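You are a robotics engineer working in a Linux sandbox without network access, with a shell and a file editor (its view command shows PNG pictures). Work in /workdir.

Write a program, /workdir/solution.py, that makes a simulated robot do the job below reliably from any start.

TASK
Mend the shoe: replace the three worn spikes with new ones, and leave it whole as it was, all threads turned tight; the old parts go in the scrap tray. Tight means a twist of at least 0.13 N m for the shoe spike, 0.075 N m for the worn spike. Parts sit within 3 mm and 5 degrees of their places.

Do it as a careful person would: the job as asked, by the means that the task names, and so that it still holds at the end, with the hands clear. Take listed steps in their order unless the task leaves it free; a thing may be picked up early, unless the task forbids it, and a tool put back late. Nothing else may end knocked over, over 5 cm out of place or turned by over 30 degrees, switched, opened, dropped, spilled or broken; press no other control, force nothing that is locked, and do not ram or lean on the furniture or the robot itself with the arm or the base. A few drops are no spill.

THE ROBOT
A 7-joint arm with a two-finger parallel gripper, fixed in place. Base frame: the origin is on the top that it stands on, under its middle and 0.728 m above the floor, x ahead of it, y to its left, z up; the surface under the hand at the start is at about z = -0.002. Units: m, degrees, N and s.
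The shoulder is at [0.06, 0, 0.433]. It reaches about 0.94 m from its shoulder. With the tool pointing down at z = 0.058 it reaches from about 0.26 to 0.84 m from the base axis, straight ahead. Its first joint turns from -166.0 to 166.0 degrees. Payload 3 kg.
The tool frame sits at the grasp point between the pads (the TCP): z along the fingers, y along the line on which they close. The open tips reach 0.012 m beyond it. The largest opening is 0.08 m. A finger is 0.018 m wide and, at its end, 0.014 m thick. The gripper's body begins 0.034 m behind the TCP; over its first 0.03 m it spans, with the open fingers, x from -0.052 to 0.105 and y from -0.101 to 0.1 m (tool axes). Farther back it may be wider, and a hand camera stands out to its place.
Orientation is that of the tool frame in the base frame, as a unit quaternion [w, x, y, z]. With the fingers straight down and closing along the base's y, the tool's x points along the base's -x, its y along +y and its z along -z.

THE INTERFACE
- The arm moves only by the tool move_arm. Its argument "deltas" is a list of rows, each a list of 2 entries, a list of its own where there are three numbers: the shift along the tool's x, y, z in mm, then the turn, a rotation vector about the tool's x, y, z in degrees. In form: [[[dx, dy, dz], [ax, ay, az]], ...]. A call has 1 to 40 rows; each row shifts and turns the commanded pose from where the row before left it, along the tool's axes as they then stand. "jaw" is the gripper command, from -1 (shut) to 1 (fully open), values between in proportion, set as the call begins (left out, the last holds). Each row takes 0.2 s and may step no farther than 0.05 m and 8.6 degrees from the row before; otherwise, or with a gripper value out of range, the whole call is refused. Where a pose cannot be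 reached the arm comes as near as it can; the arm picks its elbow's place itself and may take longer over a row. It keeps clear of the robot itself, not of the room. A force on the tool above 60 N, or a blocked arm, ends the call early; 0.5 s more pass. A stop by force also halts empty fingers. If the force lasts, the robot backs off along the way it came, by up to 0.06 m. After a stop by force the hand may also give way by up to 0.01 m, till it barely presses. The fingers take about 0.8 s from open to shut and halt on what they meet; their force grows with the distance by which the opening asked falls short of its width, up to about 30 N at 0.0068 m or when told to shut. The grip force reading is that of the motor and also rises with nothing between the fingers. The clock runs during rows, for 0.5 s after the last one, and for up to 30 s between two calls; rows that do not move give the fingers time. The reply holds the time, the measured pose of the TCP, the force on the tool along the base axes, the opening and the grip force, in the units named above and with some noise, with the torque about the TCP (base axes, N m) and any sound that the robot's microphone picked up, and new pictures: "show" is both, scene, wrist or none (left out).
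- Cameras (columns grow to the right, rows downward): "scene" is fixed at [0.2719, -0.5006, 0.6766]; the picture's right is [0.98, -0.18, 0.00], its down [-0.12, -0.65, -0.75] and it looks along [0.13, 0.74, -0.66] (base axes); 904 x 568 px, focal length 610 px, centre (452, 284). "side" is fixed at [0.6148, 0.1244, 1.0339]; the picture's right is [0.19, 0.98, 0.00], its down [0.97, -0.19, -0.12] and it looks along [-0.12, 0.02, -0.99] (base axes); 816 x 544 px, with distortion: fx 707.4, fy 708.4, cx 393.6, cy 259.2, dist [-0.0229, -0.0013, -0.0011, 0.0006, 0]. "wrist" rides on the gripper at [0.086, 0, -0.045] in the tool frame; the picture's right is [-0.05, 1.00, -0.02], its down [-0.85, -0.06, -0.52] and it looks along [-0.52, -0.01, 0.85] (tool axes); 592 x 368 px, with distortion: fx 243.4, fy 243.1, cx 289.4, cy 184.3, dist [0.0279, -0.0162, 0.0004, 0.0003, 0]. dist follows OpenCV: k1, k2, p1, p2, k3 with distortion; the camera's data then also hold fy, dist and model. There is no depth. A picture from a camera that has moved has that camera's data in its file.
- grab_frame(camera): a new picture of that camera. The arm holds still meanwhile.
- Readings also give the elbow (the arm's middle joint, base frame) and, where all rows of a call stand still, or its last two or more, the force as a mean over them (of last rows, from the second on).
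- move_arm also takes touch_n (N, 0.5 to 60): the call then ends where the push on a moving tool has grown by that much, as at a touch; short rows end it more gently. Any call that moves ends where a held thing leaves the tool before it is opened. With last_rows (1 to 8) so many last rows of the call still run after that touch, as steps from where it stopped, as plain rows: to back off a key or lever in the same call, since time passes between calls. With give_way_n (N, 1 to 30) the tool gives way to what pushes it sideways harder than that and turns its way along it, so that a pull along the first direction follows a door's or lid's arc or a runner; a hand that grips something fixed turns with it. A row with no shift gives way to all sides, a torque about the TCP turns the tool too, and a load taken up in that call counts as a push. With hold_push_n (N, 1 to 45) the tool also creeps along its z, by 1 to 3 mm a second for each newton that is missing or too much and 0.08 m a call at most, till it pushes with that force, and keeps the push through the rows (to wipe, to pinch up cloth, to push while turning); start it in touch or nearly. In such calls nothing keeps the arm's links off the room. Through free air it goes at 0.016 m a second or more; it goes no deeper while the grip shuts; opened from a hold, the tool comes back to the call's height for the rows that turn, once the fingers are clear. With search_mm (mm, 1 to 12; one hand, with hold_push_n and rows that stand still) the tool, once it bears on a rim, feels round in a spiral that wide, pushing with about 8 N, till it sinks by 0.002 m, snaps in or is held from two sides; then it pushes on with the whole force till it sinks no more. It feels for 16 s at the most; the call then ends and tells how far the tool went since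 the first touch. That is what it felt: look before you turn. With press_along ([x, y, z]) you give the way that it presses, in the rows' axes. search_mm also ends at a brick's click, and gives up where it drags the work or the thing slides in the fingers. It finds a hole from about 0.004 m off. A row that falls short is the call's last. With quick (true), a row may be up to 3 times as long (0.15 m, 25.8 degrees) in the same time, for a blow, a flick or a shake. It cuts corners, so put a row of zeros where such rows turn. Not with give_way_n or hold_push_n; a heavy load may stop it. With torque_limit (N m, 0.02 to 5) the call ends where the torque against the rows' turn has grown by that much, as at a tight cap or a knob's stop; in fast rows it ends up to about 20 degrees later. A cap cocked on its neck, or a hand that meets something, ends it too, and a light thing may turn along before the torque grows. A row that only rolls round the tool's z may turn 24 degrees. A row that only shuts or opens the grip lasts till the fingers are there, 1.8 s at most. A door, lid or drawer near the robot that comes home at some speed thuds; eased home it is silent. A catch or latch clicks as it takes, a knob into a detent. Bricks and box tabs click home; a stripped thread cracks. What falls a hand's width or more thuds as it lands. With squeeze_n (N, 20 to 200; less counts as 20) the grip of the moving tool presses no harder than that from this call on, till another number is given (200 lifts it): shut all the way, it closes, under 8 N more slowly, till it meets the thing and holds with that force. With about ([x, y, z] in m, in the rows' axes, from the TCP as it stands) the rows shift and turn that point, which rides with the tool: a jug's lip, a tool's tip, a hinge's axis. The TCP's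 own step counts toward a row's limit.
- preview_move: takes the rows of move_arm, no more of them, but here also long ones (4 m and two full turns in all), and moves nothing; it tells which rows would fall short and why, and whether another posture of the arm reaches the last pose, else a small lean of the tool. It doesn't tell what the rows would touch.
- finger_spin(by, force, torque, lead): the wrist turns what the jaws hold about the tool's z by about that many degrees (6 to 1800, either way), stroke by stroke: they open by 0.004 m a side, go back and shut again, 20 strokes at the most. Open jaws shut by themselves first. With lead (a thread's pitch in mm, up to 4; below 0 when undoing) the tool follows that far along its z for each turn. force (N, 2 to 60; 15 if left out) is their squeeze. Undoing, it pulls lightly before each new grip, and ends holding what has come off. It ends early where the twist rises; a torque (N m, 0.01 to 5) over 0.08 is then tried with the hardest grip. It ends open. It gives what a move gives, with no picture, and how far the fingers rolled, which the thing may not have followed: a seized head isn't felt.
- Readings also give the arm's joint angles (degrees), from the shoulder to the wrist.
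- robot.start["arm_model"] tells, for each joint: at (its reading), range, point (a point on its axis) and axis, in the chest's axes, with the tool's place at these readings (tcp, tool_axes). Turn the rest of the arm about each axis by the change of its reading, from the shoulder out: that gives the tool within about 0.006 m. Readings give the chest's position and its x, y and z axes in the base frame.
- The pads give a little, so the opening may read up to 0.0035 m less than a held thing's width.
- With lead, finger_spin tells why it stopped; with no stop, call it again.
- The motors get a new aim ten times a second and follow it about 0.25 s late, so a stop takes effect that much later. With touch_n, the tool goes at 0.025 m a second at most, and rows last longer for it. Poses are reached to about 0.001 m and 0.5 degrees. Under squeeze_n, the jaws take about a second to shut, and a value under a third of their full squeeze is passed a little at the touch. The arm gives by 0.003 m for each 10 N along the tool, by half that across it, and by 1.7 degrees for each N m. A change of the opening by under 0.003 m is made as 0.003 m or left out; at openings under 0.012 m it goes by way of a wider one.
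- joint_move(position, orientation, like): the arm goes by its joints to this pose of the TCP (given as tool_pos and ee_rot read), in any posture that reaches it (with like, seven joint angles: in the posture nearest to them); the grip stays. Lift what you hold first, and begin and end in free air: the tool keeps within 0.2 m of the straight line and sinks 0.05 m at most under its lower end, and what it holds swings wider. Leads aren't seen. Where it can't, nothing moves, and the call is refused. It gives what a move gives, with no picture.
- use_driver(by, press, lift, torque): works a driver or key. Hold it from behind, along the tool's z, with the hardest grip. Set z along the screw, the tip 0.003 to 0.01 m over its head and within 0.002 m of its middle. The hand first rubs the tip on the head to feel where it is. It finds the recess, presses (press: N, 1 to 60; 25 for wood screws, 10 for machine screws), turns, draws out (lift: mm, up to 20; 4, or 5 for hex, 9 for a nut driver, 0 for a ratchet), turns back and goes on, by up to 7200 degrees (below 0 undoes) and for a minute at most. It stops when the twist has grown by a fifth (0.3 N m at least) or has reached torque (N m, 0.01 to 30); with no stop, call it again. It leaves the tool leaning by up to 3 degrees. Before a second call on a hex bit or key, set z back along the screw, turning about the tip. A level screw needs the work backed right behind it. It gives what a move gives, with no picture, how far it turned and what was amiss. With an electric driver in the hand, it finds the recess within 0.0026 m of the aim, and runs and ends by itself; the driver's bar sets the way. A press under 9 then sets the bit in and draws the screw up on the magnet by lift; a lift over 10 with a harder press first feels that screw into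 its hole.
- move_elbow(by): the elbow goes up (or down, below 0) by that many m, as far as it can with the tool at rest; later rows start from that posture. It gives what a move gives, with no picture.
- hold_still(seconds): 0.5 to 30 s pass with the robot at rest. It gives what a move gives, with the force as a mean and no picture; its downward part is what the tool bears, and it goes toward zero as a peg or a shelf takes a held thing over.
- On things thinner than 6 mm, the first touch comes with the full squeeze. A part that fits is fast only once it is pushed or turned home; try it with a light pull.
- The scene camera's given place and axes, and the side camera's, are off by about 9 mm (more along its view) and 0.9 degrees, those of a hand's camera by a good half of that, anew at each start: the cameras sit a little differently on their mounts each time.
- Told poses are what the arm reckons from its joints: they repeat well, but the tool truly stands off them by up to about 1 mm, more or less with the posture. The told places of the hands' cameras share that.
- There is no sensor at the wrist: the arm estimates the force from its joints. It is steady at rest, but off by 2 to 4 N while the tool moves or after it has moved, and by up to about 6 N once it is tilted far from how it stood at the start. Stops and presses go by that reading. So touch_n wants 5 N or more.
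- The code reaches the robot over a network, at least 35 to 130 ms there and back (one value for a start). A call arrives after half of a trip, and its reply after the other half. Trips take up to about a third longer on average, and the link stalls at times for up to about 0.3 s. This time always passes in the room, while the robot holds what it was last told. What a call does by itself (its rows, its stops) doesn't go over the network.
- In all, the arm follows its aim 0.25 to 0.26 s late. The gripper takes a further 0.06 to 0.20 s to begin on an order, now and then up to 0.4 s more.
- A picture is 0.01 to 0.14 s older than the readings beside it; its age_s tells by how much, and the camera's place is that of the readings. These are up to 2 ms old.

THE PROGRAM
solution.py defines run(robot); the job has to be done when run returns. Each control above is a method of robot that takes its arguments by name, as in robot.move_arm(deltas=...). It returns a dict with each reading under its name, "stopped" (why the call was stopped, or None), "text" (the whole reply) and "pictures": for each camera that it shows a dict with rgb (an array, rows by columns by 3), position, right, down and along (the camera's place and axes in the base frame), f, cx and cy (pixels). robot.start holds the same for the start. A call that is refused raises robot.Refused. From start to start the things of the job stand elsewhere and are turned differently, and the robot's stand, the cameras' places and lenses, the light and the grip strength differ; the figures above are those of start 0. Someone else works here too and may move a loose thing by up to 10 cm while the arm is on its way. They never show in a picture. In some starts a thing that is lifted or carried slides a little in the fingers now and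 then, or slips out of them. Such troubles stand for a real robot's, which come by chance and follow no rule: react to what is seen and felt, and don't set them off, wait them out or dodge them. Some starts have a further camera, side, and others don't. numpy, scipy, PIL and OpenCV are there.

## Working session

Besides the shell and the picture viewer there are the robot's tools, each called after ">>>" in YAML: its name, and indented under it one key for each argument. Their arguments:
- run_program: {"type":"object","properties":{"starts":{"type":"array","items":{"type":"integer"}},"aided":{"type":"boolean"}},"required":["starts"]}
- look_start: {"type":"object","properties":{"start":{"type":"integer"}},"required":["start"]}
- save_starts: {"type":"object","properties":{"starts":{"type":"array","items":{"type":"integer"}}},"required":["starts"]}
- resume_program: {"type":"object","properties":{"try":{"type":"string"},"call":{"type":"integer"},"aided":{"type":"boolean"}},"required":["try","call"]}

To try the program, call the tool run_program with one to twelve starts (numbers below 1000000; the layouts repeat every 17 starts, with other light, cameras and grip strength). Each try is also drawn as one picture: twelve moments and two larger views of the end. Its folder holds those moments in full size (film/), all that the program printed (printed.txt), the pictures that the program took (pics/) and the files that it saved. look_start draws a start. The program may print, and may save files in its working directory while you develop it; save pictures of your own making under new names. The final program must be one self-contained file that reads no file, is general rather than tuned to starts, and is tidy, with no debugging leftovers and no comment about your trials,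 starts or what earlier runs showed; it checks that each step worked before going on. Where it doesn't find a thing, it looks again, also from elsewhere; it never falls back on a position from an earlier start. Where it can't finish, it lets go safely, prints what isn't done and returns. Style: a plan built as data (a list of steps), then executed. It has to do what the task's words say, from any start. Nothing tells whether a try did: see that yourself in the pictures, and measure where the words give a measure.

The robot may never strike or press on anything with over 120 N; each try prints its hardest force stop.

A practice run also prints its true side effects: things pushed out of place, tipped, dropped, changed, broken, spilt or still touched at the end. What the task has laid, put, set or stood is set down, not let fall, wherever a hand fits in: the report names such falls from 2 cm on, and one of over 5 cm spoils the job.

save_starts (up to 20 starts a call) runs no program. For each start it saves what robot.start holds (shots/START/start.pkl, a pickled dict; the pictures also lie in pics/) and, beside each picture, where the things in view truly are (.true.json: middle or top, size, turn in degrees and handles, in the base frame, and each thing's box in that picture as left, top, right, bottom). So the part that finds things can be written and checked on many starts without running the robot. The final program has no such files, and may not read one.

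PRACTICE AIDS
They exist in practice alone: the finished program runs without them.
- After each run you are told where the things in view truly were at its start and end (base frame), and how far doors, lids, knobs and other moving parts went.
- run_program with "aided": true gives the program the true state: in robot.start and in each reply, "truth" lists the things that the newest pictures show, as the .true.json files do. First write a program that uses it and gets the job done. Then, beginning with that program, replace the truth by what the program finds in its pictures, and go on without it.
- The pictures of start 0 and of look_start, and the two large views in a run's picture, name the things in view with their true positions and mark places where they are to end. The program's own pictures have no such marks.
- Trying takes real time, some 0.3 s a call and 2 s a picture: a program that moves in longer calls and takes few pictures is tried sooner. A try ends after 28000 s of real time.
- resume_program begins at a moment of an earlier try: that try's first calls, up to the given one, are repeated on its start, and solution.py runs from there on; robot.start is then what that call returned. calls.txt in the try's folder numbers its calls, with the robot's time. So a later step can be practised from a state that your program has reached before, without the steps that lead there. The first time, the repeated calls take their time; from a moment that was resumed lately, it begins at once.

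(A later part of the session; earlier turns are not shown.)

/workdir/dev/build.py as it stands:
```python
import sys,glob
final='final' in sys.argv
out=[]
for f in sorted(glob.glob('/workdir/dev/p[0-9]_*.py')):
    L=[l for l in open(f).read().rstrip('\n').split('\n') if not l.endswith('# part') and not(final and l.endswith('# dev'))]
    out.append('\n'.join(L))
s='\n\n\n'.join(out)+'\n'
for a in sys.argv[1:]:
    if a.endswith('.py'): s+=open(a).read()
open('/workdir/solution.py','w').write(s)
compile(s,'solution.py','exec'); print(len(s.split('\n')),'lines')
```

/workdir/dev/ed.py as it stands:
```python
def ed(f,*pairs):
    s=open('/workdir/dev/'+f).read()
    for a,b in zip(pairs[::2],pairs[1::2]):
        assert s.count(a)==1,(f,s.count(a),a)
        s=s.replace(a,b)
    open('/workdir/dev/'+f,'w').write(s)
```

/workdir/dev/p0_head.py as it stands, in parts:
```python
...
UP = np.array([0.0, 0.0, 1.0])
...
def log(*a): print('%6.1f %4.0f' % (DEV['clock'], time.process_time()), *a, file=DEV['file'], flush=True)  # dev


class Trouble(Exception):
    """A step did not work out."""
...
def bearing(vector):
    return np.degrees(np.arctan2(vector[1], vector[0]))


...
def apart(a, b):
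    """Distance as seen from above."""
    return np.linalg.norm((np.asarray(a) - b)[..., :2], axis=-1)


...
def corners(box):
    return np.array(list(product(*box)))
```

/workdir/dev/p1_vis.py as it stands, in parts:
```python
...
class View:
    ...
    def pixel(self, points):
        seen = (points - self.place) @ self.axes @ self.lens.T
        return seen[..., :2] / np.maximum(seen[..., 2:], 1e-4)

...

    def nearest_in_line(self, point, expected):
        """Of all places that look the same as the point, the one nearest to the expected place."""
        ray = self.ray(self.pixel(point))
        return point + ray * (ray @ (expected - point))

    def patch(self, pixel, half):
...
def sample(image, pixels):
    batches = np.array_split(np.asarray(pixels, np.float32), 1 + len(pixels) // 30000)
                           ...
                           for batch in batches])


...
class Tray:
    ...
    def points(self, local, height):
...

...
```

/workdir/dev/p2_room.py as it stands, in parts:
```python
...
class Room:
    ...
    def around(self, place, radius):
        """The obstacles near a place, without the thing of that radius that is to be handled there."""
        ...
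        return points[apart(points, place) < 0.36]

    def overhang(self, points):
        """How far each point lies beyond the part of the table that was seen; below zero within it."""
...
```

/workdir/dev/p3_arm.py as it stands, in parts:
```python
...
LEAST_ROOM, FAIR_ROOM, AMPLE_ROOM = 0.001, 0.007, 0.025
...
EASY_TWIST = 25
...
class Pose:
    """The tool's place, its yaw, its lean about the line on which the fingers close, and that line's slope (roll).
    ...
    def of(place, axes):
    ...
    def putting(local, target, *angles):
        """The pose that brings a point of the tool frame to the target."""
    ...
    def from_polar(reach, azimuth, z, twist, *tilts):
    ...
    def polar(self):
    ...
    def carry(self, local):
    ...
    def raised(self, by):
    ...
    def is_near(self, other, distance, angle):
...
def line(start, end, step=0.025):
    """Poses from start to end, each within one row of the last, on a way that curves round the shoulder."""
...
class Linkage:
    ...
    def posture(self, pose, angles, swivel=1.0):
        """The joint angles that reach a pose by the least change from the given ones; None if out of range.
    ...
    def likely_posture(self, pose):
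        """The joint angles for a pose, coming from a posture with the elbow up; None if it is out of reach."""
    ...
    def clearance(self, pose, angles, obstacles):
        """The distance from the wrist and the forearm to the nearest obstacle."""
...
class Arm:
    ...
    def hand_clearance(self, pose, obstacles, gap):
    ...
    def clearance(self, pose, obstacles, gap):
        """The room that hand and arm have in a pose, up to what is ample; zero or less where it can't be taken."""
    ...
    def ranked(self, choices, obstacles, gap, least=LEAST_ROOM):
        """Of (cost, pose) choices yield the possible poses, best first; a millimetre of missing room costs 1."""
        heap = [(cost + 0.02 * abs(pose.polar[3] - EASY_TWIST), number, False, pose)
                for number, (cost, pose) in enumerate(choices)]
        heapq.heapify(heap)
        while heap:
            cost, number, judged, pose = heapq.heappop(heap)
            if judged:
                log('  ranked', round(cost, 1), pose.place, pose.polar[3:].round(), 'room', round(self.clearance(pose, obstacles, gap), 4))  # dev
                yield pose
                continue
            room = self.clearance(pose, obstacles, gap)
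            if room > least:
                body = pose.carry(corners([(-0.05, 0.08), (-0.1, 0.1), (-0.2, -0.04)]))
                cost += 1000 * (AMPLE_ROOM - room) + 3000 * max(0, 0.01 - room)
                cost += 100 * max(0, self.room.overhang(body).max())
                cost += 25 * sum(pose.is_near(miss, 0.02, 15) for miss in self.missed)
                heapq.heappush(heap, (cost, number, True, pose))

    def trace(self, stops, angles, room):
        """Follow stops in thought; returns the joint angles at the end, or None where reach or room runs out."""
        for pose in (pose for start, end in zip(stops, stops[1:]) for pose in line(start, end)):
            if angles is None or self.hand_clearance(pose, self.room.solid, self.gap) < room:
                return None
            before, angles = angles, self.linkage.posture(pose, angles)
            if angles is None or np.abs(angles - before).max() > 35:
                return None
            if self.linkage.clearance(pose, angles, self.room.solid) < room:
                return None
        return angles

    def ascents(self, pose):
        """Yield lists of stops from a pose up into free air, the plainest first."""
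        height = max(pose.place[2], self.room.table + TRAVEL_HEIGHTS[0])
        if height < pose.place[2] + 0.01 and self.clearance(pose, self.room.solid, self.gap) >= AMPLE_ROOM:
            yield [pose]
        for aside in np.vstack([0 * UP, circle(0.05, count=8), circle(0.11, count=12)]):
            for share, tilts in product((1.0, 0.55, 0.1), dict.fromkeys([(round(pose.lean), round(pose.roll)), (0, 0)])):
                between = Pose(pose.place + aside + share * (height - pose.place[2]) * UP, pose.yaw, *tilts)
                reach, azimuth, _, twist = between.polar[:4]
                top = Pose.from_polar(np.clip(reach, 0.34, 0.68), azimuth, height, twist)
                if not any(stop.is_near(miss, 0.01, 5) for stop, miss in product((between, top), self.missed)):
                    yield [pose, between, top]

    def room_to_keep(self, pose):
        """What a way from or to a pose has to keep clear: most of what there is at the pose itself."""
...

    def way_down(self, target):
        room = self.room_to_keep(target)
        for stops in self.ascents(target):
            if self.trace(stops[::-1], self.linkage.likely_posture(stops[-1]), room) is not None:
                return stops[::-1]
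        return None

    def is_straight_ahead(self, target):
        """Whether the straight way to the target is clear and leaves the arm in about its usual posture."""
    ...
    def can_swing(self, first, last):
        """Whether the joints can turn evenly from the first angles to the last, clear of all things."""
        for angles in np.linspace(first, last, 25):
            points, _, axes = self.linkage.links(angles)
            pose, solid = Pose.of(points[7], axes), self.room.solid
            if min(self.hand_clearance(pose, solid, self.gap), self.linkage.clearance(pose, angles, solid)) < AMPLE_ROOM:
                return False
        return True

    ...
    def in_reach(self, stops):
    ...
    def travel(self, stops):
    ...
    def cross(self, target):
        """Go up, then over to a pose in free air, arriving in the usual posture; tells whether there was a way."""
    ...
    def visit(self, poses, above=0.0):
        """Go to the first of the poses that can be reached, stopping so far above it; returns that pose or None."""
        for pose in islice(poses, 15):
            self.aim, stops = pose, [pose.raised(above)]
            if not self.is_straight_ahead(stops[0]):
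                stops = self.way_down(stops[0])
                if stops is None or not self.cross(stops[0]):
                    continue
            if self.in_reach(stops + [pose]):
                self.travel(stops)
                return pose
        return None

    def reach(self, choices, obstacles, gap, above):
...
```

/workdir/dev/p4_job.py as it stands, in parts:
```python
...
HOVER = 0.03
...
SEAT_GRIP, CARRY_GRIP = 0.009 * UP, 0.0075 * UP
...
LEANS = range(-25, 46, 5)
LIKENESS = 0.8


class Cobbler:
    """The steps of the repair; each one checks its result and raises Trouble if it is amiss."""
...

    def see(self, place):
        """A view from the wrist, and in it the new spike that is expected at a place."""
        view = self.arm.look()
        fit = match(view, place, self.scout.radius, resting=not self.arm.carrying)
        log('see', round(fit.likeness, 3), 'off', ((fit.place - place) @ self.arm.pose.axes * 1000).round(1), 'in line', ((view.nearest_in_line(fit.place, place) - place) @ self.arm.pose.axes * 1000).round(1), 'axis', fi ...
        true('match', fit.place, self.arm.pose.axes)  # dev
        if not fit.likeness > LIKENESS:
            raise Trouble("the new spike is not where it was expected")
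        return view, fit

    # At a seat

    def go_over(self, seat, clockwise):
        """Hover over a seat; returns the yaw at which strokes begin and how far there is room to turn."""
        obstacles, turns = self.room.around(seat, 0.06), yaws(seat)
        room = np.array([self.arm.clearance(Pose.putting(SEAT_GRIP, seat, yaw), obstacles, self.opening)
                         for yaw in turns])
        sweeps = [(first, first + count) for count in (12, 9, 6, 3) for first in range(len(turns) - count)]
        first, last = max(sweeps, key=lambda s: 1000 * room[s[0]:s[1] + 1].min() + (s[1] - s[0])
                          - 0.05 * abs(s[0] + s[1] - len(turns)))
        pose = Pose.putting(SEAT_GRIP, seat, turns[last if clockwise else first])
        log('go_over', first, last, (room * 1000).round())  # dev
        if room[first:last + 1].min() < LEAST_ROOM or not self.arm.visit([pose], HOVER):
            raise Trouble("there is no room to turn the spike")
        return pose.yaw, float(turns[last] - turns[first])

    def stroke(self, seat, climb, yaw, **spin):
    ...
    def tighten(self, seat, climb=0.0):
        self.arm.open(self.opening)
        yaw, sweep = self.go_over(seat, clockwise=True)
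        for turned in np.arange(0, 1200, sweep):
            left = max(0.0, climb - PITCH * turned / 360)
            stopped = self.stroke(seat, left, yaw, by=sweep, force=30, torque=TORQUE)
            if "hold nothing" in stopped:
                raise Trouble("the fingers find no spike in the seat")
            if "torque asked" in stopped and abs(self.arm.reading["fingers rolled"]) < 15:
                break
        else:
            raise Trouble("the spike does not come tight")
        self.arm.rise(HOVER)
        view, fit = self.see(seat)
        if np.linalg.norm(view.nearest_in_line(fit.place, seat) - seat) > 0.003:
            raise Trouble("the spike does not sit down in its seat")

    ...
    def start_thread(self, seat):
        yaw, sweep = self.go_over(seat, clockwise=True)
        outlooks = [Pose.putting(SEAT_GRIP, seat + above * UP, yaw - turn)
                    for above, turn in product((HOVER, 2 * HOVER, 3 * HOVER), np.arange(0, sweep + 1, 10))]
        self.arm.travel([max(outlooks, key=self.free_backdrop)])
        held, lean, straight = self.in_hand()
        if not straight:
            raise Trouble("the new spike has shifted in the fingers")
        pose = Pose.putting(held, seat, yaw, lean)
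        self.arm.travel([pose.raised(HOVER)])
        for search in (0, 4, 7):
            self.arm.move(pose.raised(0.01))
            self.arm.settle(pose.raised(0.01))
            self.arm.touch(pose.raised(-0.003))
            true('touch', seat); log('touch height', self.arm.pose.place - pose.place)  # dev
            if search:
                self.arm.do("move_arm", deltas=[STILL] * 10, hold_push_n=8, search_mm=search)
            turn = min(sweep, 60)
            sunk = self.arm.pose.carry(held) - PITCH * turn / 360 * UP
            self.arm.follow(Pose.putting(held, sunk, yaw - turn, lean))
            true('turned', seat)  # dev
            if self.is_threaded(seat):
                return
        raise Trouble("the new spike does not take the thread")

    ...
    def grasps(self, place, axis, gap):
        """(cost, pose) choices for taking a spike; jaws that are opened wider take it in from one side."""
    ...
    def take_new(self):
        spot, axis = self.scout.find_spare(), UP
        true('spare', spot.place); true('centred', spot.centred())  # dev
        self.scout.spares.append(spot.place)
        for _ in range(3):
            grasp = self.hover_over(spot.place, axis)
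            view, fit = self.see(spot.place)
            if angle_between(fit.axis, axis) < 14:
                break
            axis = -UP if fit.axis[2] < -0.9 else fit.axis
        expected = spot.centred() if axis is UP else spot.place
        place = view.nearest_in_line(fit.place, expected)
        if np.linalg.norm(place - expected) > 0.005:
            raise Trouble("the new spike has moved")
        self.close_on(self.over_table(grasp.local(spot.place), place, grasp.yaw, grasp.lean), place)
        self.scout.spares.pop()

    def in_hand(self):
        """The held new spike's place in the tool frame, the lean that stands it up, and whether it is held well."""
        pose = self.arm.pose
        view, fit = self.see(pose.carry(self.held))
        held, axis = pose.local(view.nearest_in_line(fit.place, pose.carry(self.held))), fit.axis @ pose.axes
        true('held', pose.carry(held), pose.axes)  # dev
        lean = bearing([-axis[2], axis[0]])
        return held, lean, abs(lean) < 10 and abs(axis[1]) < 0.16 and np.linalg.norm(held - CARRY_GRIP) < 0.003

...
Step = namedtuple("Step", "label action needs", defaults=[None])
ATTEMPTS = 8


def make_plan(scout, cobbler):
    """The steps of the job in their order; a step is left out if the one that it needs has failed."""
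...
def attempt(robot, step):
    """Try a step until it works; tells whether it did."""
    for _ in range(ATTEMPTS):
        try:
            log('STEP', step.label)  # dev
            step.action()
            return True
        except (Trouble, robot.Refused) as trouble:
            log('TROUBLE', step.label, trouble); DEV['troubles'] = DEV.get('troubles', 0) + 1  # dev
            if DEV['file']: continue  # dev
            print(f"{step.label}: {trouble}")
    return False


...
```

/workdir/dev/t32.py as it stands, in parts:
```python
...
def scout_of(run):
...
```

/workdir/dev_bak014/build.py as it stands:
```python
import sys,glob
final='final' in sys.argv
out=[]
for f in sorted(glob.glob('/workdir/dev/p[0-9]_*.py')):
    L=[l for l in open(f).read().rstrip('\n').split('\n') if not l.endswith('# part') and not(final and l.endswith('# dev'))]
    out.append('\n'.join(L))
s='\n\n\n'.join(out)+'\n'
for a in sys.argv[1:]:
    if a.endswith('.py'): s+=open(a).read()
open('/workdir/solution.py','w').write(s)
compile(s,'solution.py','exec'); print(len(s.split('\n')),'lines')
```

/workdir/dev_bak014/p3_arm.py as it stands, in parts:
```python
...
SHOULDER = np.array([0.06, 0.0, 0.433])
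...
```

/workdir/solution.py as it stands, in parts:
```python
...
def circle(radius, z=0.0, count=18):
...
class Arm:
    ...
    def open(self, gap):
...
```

View /workdir/view/m.png

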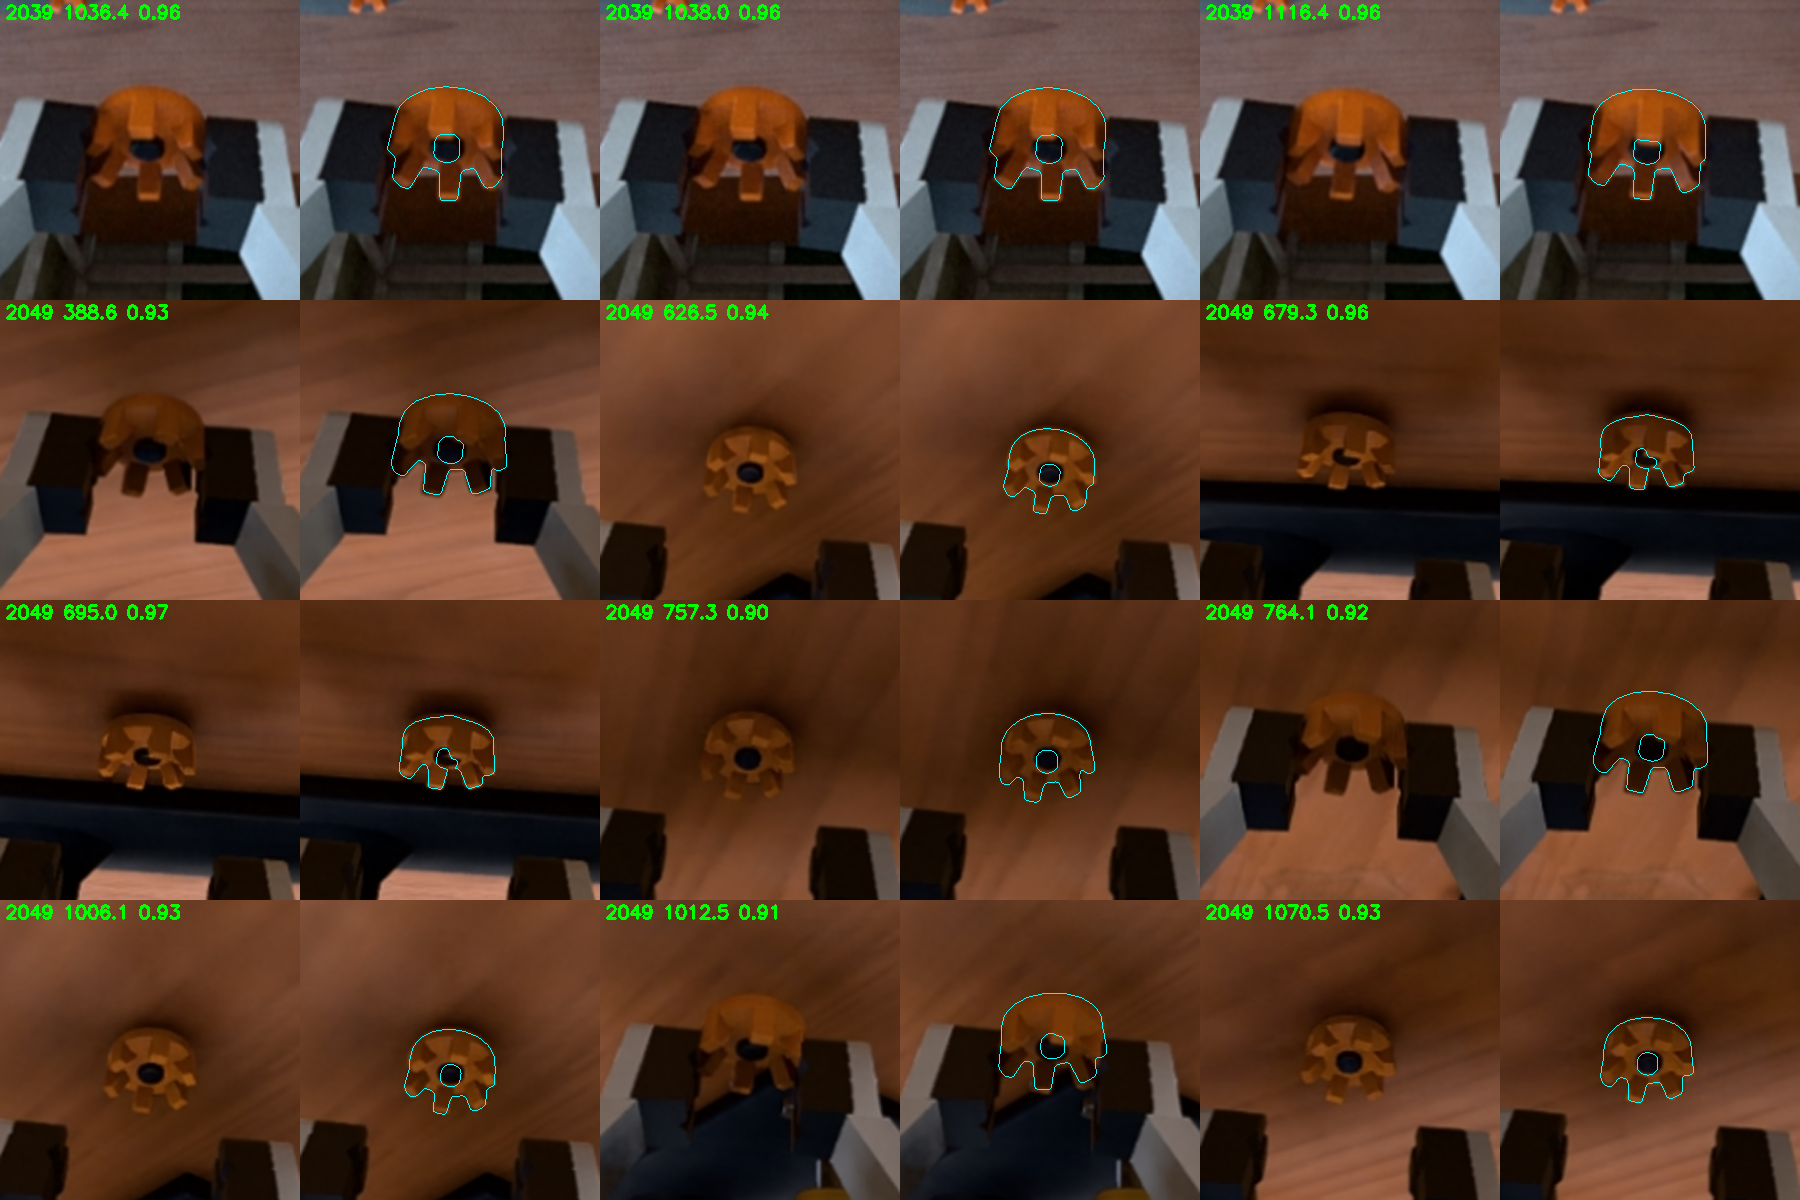

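```bash
cd /workdir/dev; cat > /tmp/e.py <<'E'
from ed import ed
ed('p1_vis.py','''    def nearest_in_line(self, point, expected):
        """Of all places that look the same as the point, the one nearest to the expected place."""
        ray = self.ray(self.pixel(point))
        return point + ray * (ray @ (expected - point))
''','''    def nearest_in_line(self, point, expected, trust=(1.0, 1.0, 1.0)):
        """Of all places that look like the point, the nearest to one whose x, y and z are trusted so much."""
        ray = self.ray(self.pixel(point))
        return point + ray * ((trust * ray) @ (expected - point)) / ((trust * ray) @ ray)
''')
ed('p3_arm.py','''        heap = [(cost + 0.02 * abs(pose.polar[3] - EASY_TWIST), number, False, pose)
                for number, (cost, pose) in enumerate(choices)]
        heapq.heapify(heap)
        while heap:
            cost, number, judged, pose = heapq.heappop(heap)
            if judged:
''','''        heap = [(cost + 0.02 * abs(pose.polar[3] - EASY_TWIST), number, None, pose)
                for number, (cost, pose) in enumerate(choices)]
        heapq.heapify(heap)
        while heap:
            cost, number, misses_counted, pose = heapq.heappop(heap)
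            if misses_counted == len(self.missed):
''','''            room = self.clearance(pose, obstacles, gap)
            if room > least:
                body = pose.carry(corners([(-0.05, 0.08), (-0.1, 0.1), (-0.2, -0.04)]))
                cost += 1000 * (AMPLE_ROOM - room) + 3000 * max(0, 0.01 - room)
                cost += 100 * max(0, self.room.overhang(body).max())
                cost += 25 * sum(pose.is_near(miss, 0.02, 15) for miss in self.missed)
                heapq.heappush(heap, (cost, number, True, pose))
''','''            if misses_counted is None:
                room = self.clearance(pose, obstacles, gap)
                if room <= least:
                    continue
                body = pose.carry(corners([(-0.05, 0.08), (-0.1, 0.1), (-0.2, -0.04)]))
                cost += 1000 * (AMPLE_ROOM - room) + 3000 * max(0, 0.01 - room)
                cost += 100 * max(0, self.room.overhang(body).max())
            cost += 25 * sum(pose.is_near(miss, 0.02, 15) for miss in self.missed[misses_counted:])
            heapq.heappush(heap, (cost, number, len(self.missed), pose))
''','''    def way_down(self, target):
        room = self.room_to_keep(target)
        for stops in self.ascents(target):
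            if self.trace(stops[::-1], self.linkage.likely_posture(stops[-1]), room) is not None:
                return stops[::-1]
        return None
''','''    def way_down(self, end, target):
        """Stops from free air to an end from which the arm can go on to the target; None if there is no such way."""
        room = self.room_to_keep(end)
        for stops in self.ascents(end):
            angles = self.trace(stops[::-1], self.linkage.likely_posture(stops[-1]), room)
            if self.trace([end, target], angles, -np.inf) is not None:
                return stops[::-1]
        return None
''','''        for pose in islice(poses, 15):
            self.aim, stops = pose, [pose.raised(above)]
            if not self.is_straight_ahead(stops[0]):
                stops = self.way_down(stops[0])
                if stops is None or not self.cross(stops[0]):
                    continue
            if self.in_reach(stops + [pose]):
                self.travel(stops)
                return pose
        return None
''','''        for pose in islice(poses, 25):
            self.aim, end = pose, pose.raised(above)
            direct = self.is_straight_ahead(end)
            stops = [end] if direct else self.way_down(end, pose)
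            if stops and (direct or self.cross(stops[0])) and self.in_reach(stops + [pose]):
                self.travel(stops)
                return pose
            log('  no way', pose.polar, bool(stops))  # dev
            self.missed.append(pose)
        return None
''')
ed('p4_job.py','''LIKENESS = 0.8
''','''LEAST_LIKENESS, CLEAR_LIKENESS = 0.8, 0.9
''','''    def see(self, place):
        """A view from the wrist, and in it the new spike that is expected at a place."""
''','''    def see(self, place):
        """A view from the wrist, and in it the best match for the new spike that is expected at a place."""
''','''        if not fit.likeness > LIKENESS:
            raise Trouble("the new spike is not where it was expected")
        return view, fit
''','''        return view, fit

    def see_resting(self, place):
        view, fit = self.see(place)
        if not fit.likeness > LEAST_LIKENESS:
            self.arm.missed.append(self.arm.aim)
            raise Trouble("the new spike is not where it was expected")
        return view, fit

    def see_held(self):
        """Where the backdrop spoils the sight of the held spike, the hand looks again from free air."""
        sights = [self.see(self.arm.pose.carry(self.held))]
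        for twist in (-30, 80):
            aloft = Pose.from_polar(0.5, bearing(self.scout.shoe - SHOULDER), self.scout.shoe[2] + 0.15, twist, 30)
            if not sights[-1][1].likeness > CLEAR_LIKENESS and self.arm.visit([aloft, aloft.raised(0.15)]):
                sights.append(self.see(self.arm.pose.carry(self.held)))
        return max(sights, key=lambda sight: sight[1].likeness)
''','''        view, fit = self.see(seat)
''','''        view, fit = self.see_resting(seat)
''','''            view, fit = self.see(spot.place)
''','''            view, fit = self.see_resting(spot.place)
''','''        place = view.nearest_in_line(fit.place, expected)
        if np.linalg.norm(place - expected) > 0.005:
''','''        place = view.nearest_in_line(fit.place, expected, trust=(1.0, 1.0, 0.4))
        if apart(place, expected) > 0.0045 or abs(place[2] - expected[2]) > 0.009:
''','''        pose = self.arm.pose
        view, fit = self.see(pose.carry(self.held))
        held, axis''','''        view, fit = self.see_held()
        if not fit.likeness > LEAST_LIKENESS:
            return CARRY_GRIP, 0.0, False
        pose = view.pose
        held, axis''','''        pose = Pose.putting(held, seat, yaw, lean)
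        self.arm.travel([pose.raised(HOVER)])
''','''        if apart(self.arm.pose.place, seat) > 0.01:
            self.go_over(seat, clockwise=True)
        pose = Pose.putting(held, seat, yaw, lean)
        self.arm.travel([pose.raised(HOVER)])
''')
E
PYTHONPATH=.:$PYTHONPATH python /tmp/e.py; python build.py; cat t32.py | head -30; grep -n "" ../runs/028_start2039/calls.txt | awk 'NR<4'; grep -E " (69|70|71)[0-9]\.[0-9]" ../runs/028_start2039/calls.txt | cut -c1-100 | head
```

```text
1634 lines
from t28 import *
from t22 import setup, Scout, Cobbler
import time
ims=[]
def scout_of(run):
    V,R=views(run); arm,d=setup(run,run[9:]); c=np.mean(R['seats'],0); room=arm.room
    room.begin(V[:19],c,R['table'],R['tops']); room.ground=R['ground']; room.learn([])
    s=Scout(arm); s.shoe=c; s.seats=R['seats']; s.radius=R['radius']; return s,V,R
if __name__=='__main__':
  for run in RUNS:
    t=time.time(); s,V,R=scout_of(run); c=s.shoe; room=s.room; N=320; S=N/1.5
    F=s.free_places(); print(run,len(room.fixed),len(room.solid),round(time.time()-t,1),end=' | ')
    H=np.array([[1/S,0,c[0]-N/2/S],[0,-1/S,c[1]+N/2/S],[0,0,1]])
    acc=np.zeros((N,N,3)); w=np.zeros((N,N))
    for v in V[:14]:
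        W=lambda im:cv2.warpPerspective(im,v.from_level(R['table'])@H,(N,N),flags=cv2.INTER_LINEAR|cv2.WARP_INVERSE_MAP)
        u=W(v.usable); acc+=W(v.rgb)*u[...,None]; w+=u
    im=(acc/np.maximum(w,1)[...,None]).astype(np.uint8)
    px=lambda p:np.column_stack([(p[:,0]-c[0])*S+N/2,N/2-(p[:,1]-c[1])*S]).astype(np.int32)
    def dots(P,col):
        q=px(P); q=q[np.all((q>=0)&(q<N),axis=1)]; im[q[:,1],q[:,0]]=col
    dots(room.solid,(0,255,0))
    for q in px(F): cv2.circle(im,tuple(q.tolist()),3,(255,0,255),-1)
    cv2.polylines(im,[cv2.convexHull(px(R['ground']))],True,(255,255,255)); cv2.circle(im,tuple(px(SHOULDER[None])[0].tolist()),int(0.66*S),(255,255,0))
    cv2.putText(im,run[9:],(3,14),0,0.5,(255,255,255)); ims.append(im)
  sheet(ims,4)
1:1 1.1 s move_arm
2:2 4.6 s preview_move
3:3 7.6 s move_arm
390 690.2 s move_arm
391 690.3 s grab_frame
392 690.3 s preview_move
393 692.5 s move_arm
394 693.2 s move_arm
395 693.2 s grab_frame
396 693.3 s preview_move
397 695.5 s move_arm
398 696.2 s move_arm
399 696.2 s grab_frame
```

```bash
cd /workdir/dev; cat > t43.py <<'E'
from t32 import *
from p4_job import *
for run,place in (('028_start2039',[0.266,-0.081,0.007]),('028_start2039',[0.25,-0.03,0.007]),('028_start2039',[0.351,-0.155,0.007])):
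    s,V,R=scout_of(run); arm=s.arm; c=Cobbler(s); place=np.array(place)
    arm.reading=dict(arm.reading,finger_gap=c.opening)
    obst=s.room.around(place,2.2*s.radius); t=time.time()
    for least in (FAIR_ROOM,LEAST_ROOM):
      for pose in islice(arm.ranked(c.grasps(place,UP,c.opening),obst,c.opening,least),25):
        st=arm.way_down(pose.raised(HOVER),pose)
        print('   ',arm.linkage.likely_posture(pose).round(), st and [x.polar.round(2) for x in st], round(time.time()-t))
        if st: break
        arm.missed.append(pose)
      else: continue
      break
E
python t43.py | cut -c1-220; python sm.py '028_start2039' '^(?!.*picture)' 478 497 | cut -c1-200
```

```text
   0.0    3   ranked 11.1 [ 0.266  -0.081   0.0145] [75.  0.  0.] room 0.0149
    [ -44.   42.    8.  148. -150.   11.   59.] None 1
   0.0    4   ranked 12.7 [ 0.266  -0.081   0.0145] [-105.    0.    0.] room 0.0149
    [  1.  42.  -8. 148. 150.  11. -29.] None 1
   0.0    5   ranked 16.8 [ 0.266  -0.081   0.0145] [110.   0.   0.] room 0.01
    [  1.  42.  -8. 148. 150.  11. 116.] None 2
   0.0    5   ranked 17.0 [ 0.266  -0.081   0.0145] [-70.   0.   0.] room 0.01
    [  1.  42.  -8. 148. 150.  11. -64.] None 3
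   0.0    6   ranked 23.1 [ 0.266  -0.081   0.0145] [90.  0.  0.] room 0.0083
    [ -44.   42.    8.  148. -150.   11.   44.] None 3
   0.0    6   ranked 24.1 [ 0.266  -0.081   0.0145] [-90.   0.   0.] room 0.0083
    [  1.  42.  -8. 148. 150.  11. -44.] None 4
   0.0    7   ranked 31.4 [ 0.2671 -0.0855  0.0141] [-54.   5.   0.] room 0.0099
    [-30.  46.   2. 167.  -4. -29.  51.] [array([  0.34, -22.44,   0.21, -54.03,   0.  ,   0.  ]), array([  0.22, -22.44,   0.06, -54.03,   5.  ,   0.  ]), array([  0.22, -22.44,   0.04, -54.03,   5.  ,   0.  ])] 4
   0.0   10   ranked 8.8 [ 0.25   -0.03    0.0145] [155.   0.   0.] room 0.0188
    [ 15.  42.  -9. 151. 156.  15.  66.] None 1
   0.0   10   ranked 18.0 [ 0.2505 -0.0305  0.0145] [-35.   5.   0.] room 0.0107
    [  9.  42.  -5. 151. 143.  12. -94.] None 2
   0.0   11   ranked 27.2 [ 0.25   -0.03    0.0145] [170.   0.   0.] room 0.0077
    [ 15.  42.  -9. 151. 156.  15.  51.] None 3
   0.0   12   ranked 31.9 [ 0.2515 -0.0312  0.0144] [150. -15.   0.] room 0.0181
    [ -24.   43.    4.  167.   -8.  -16. -154.] [array([  0.34, -22.98,   0.21, 164.01,   0.  ,   0.  ]), array([  0.21, -22.98,   0.06, 164.01, -15.  ,   0.  ]), array([  0.19,  -9.26,   0.04, 150.29, -15.  ,   0.  ])] 
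   0.0   14   ranked 0.0 [ 0.351  -0.155   0.0145] [25.  0.  0.] room 0.025
    [-28.  42.   0. 155.   0. -17. -25.] [array([  0.34, -28.04,   0.21,  25.  ,   0.  ,   0.  ]), array([  0.33, -28.04,   0.21,  25.  ,   0.  ,   0.  ]), array([  0.33, -28.04,   0.04,  25.  ,   0.  ,   0.  ])] 0
== 028_start2039
479 . {8} [0.344 -0.109 0.230] [-100. 23. 0.] 0.033 [-1.0 -0.8 -1.4] -0.14 [-19 -15 -7 171 47 30 53]
480 . {1} [0.344 -0.109 0.231] [-100. 23. 0.] 0.033 [-1.0 -0.7 -1.4] -0.14 [-19 -15 -7 171 47 30 53]
480 find_spare [0.267 -0.080 0.007] [[0.266 -0.081 0.008] 4 [0.389 -0.046 0.009] 4]
480 spare S [0.265 -0.081 0.005] e [1.9 -0.4 1.] tilt 0 yaw 125.0 0.024
480 centred S [0.265 -0.081 0.005] e [2.1 -0.4 2.] tilt 0 yaw 125.0 0.024
483 . {1 jaw: -0.19} [0.344 -0.109 0.231] [-100. 23. 0.] 0.033 [-1.0 -0.8 -1.4] -0.12 [-19 -15 -7 171 47 30 53]
483 ranked 10.0 [0.266 -0.081 0.016] [75. 0. 0.] room 0.016
488 . joint_move {position: [0.38 -0.1 0.21] orientation: [0.0 -0.45 0.89 -0.0] like: [-17.57 -4.89 0.0 166.94 0.02 17.96 -71.1]} [0.384 -0.103 0.207] [71. -0. -0.] 0.033 [-1.0 0.2 -1.1] -0.07 [-11 -5
490 . {7} [0.315 -0.080 0.062] [71. 0. 0.] 0.033 [-1.0 -1.1 -1.9] -0.17 [-18 32 0 168 0 -20 -71]
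492 . {3 touch_n: 12} [0.267 -0.081 0.047] [75. -0. 0.] 0.033 [1.1 -1.9 -2.4] 0.03 [-20 40 -2 172 -2 -32 -73]
493 . {1} [0.267 -0.081 0.046] [75. -0. 0.] 0.033 [1.1 -2.0 -2.3] 0.04 [-20 40 -2 172 -2 -32 -73]
493 see 0.983 off [0.3 0.7 0.6] in line [0.5 0.7 0.5] axis [0.076 -0.017 -0.996]
493 match S [0.265 -0.081 0.005] e [-0.5 -1.1 -0.3] tilt 0 yaw 125.0 0.024
495 ! {1 touch_n: 12} [0.266 -0.082 0.036] [75. -0. 0.] 0.033 [0.0 0.4 -2.1] 0.03 [-19 42 -4 171 -4 -33 -71] out of reach approached as far as the arm can: row 1 row 1: joint 6 at its end 1 is at the 
496 . {2} [0.267 -0.081 0.047] [75. 0. -0.] 0.033 [-0.1 -0.7 -2.7] -0.03 [-18 39 -4 172 -4 -32 -71]
496 TROUBLE start new spike 2 in its thread the arm did not get to its place out of reach
496 STEP start new spike 2 in its thread
```

```bash
cd /workdir/dev; python build.py final; awk 'length>120{print FILENAME": "FNR": "length}' ../solution.py; python -m pyflakes ../solution.py 2>&1 | head; python - <<'E'
import ast,re
s=open('/workdir/solution.py').read(); t=ast.parse(s)
names=set()
for n in ast.walk(t):
    if isinstance(n,(ast.FunctionDef,ast.ClassDef)): names.add(n.name)
    if isinstance(n,ast.alias): names.add(n.asname or n.name)
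    if isinstance(n,ast.Name) and isinstance(n.ctx,ast.Store): names.add(n.id)
    if isinstance(n,ast.Attribute) and isinstance(n.ctx,ast.Store): names.add(n.attr)
print([n for n in names if len(re.findall(r'\b'+n+r'\b',s))<2])
for i,l in enumerate(s.split('\n'),1):
    if len(l)>120: print(i,l)
E
```

```text
1586 lines
../solution.py: 221: 122
../solution.py: 701: 121
../solution.py: 897: 121
../solution.py: 932: 121
python3.13: No module named pyflakes
['run']
221         return np.log(sample(rgb, blob.pixel + blob.radius * corners([np.linspace(-1.2, 1.2, 13)] * 2)) + 20).std(0).sum()
701         return np.linalg.norm(self.place - other.place) < distance and np.abs(self.polar - other.polar)[3:].max() < angle
897             for share, tilts in product((1.0, 0.55, 0.1), dict.fromkeys([(round(pose.lean), round(pose.roll)), (0, 0)])):
932             if min(self.hand_clearance(pose, solid, self.gap), self.linkage.clearance(pose, angles, solid)) < AMPLE_ROOM:
```

```bash
cd /workdir/dev; cat > /tmp/e.py <<'E'
from ed import ed
ed('p1_vis.py','''        return np.log(sample(rgb, blob.pixel + blob.radius * corners([np.linspace(-1.2, 1.2, 13)] * 2)) + 20).std(0).sum()
''','''        pixels = blob.pixel + blob.radius * corners([np.linspace(-1.2, 1.2, 13)] * 2)
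        return np.log(sample(rgb, pixels) + 20).std(0).sum()
''')
ed('p3_arm.py','''        return np.linalg.norm(self.place - other.place) < distance and np.abs(self.polar - other.polar)[3:].max() < angle
''','''        turn = np.abs(self.polar - other.polar)[3:].max()
        return np.linalg.norm(self.place - other.place) < distance and turn < angle
''','''        for aside in np.vstack([0 * UP, circle(0.05, count=8), circle(0.11, count=12)]):
            for share, tilts in product((1.0, 0.55, 0.1), dict.fromkeys([(round(pose.lean), round(pose.roll)), (0, 0)])):
                between = Pose(pose.place + aside + share * (height - pose.place[2]) * UP, pose.yaw, *tilts)
                reach, azimuth, _, twist = between.polar[:4]
                top = Pose.from_polar(np.clip(reach, 0.34, 0.68), azimuth, height, twist)
                if not any(stop.is_near(miss, 0.01, 5) for stop, miss in product((between, top), self.missed)):
                    yield [pose, between, top]
''','''        detours = np.vstack([0 * UP, circle(0.05, count=8), circle(0.11, count=12)])
        tilted_or_upright = dict.fromkeys([(round(pose.lean), round(pose.roll)), (0, 0)])
        for aside, share, tilts in product(detours, (1.0, 0.55, 0.1), tilted_or_upright):
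            between = Pose(pose.place + aside + share * (height - pose.place[2]) * UP, pose.yaw, *tilts)
            reach, azimuth, _, twist = between.polar[:4]
            top = Pose.from_polar(np.clip(reach, 0.34, 0.68), azimuth, height, twist)
            if not any(stop.is_near(miss, 0.01, 5) for stop, miss in product((between, top), self.missed)):
                yield [pose, between, top]
''','''            pose, solid = Pose.of(points[7], axes), self.room.solid
            if min(self.hand_clearance(pose, solid, self.gap), self.linkage.clearance(pose, angles, solid)) < AMPLE_ROOM:
                return False
''','''            if not self.has_room(Pose.of(points[7], axes), angles, AMPLE_ROOM):
                return False
''','''    def trace(self, stops, angles, room):
        """Follow stops in thought; returns the joint angles at the end, or None where reach or room runs out."""
        for pose in (pose for start, end in zip(stops, stops[1:]) for pose in line(start, end)):
            if angles is None or self.hand_clearance(pose, self.room.solid, self.gap) < room:
                return None
            before, angles = angles, self.linkage.posture(pose, angles)
            if angles is None or np.abs(angles - before).max() > 35:
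                return None
            if self.linkage.clearance(pose, angles, self.room.solid) < room:
                return None
        return angles
''','''    def has_room(self, pose, angles, room):
        return (self.hand_clearance(pose, self.room.solid, self.gap) >= room
                and self.linkage.clearance(pose, angles, self.room.solid) >= room)

    def trace(self, stops, angles, room):
        """Follow stops in thought; returns the joint angles at the end, or None where reach or room runs out."""
        if angles is None:
            return None
        for pose in (pose for start, end in zip(stops, stops[1:]) for pose in line(start, end)):
            before, angles = angles, self.linkage.posture(pose, angles)
            if angles is None or np.abs(angles - before).max() > 35 or not self.has_room(pose, angles, room):
                return None
        return angles
''')
ed('p4_job.py','''ATTEMPTS = 8
''','''ATTEMPTS = 8
# Pictures that show too little to reckon with fail a step like any other trouble.
MISHAPS = Trouble, ValueError, cv2.error
''','''        except (Trouble, robot.Refused) as trouble:
            log('TROUBLE', step.label, trouble);''','''        except (*MISHAPS, robot.Refused) as trouble:
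            if not isinstance(trouble, Trouble): log('TROUBLE EXC', traceback.format_exc())  # dev
            log('TROUBLE', step.label, trouble);''')
E
PYTHONPATH=.:$PYTHONPATH python /tmp/e.py; python t43.py | tail -2 | cut -c1-100; python build.py final; awk 'length>120{print FILENAME": "FNR": "length}' ../solution.py; grep -n "DEV\|log(\|true(" ../solution.py | grep -v np.log; python -c "print([(n,n%17) for n in range(3000,3020)])"
```

```text
   0.0   13   ranked 0.0 [ 0.351  -0.155   0.0145] [25.  0.  0.] room 0.025
    [-28.  42.   0. 155.   0. -17. -25.] [array([  0.34, -28.04,   0.21,  25.  ,   0.  ,   0.  ]), a
1592 lines
[(3000, 8), (3001, 9), (3002, 10), (3003, 11), (3004, 12), (3005, 13), (3006, 14), (3007, 15), (3008, 16), (3009, 0), (3010, 1), (3011, 2), (3012, 3), (3013, 4), (3014, 5), (3015, 6), (3016, 7), (3017, 8), (3018, 9), (3019, 10)]
```

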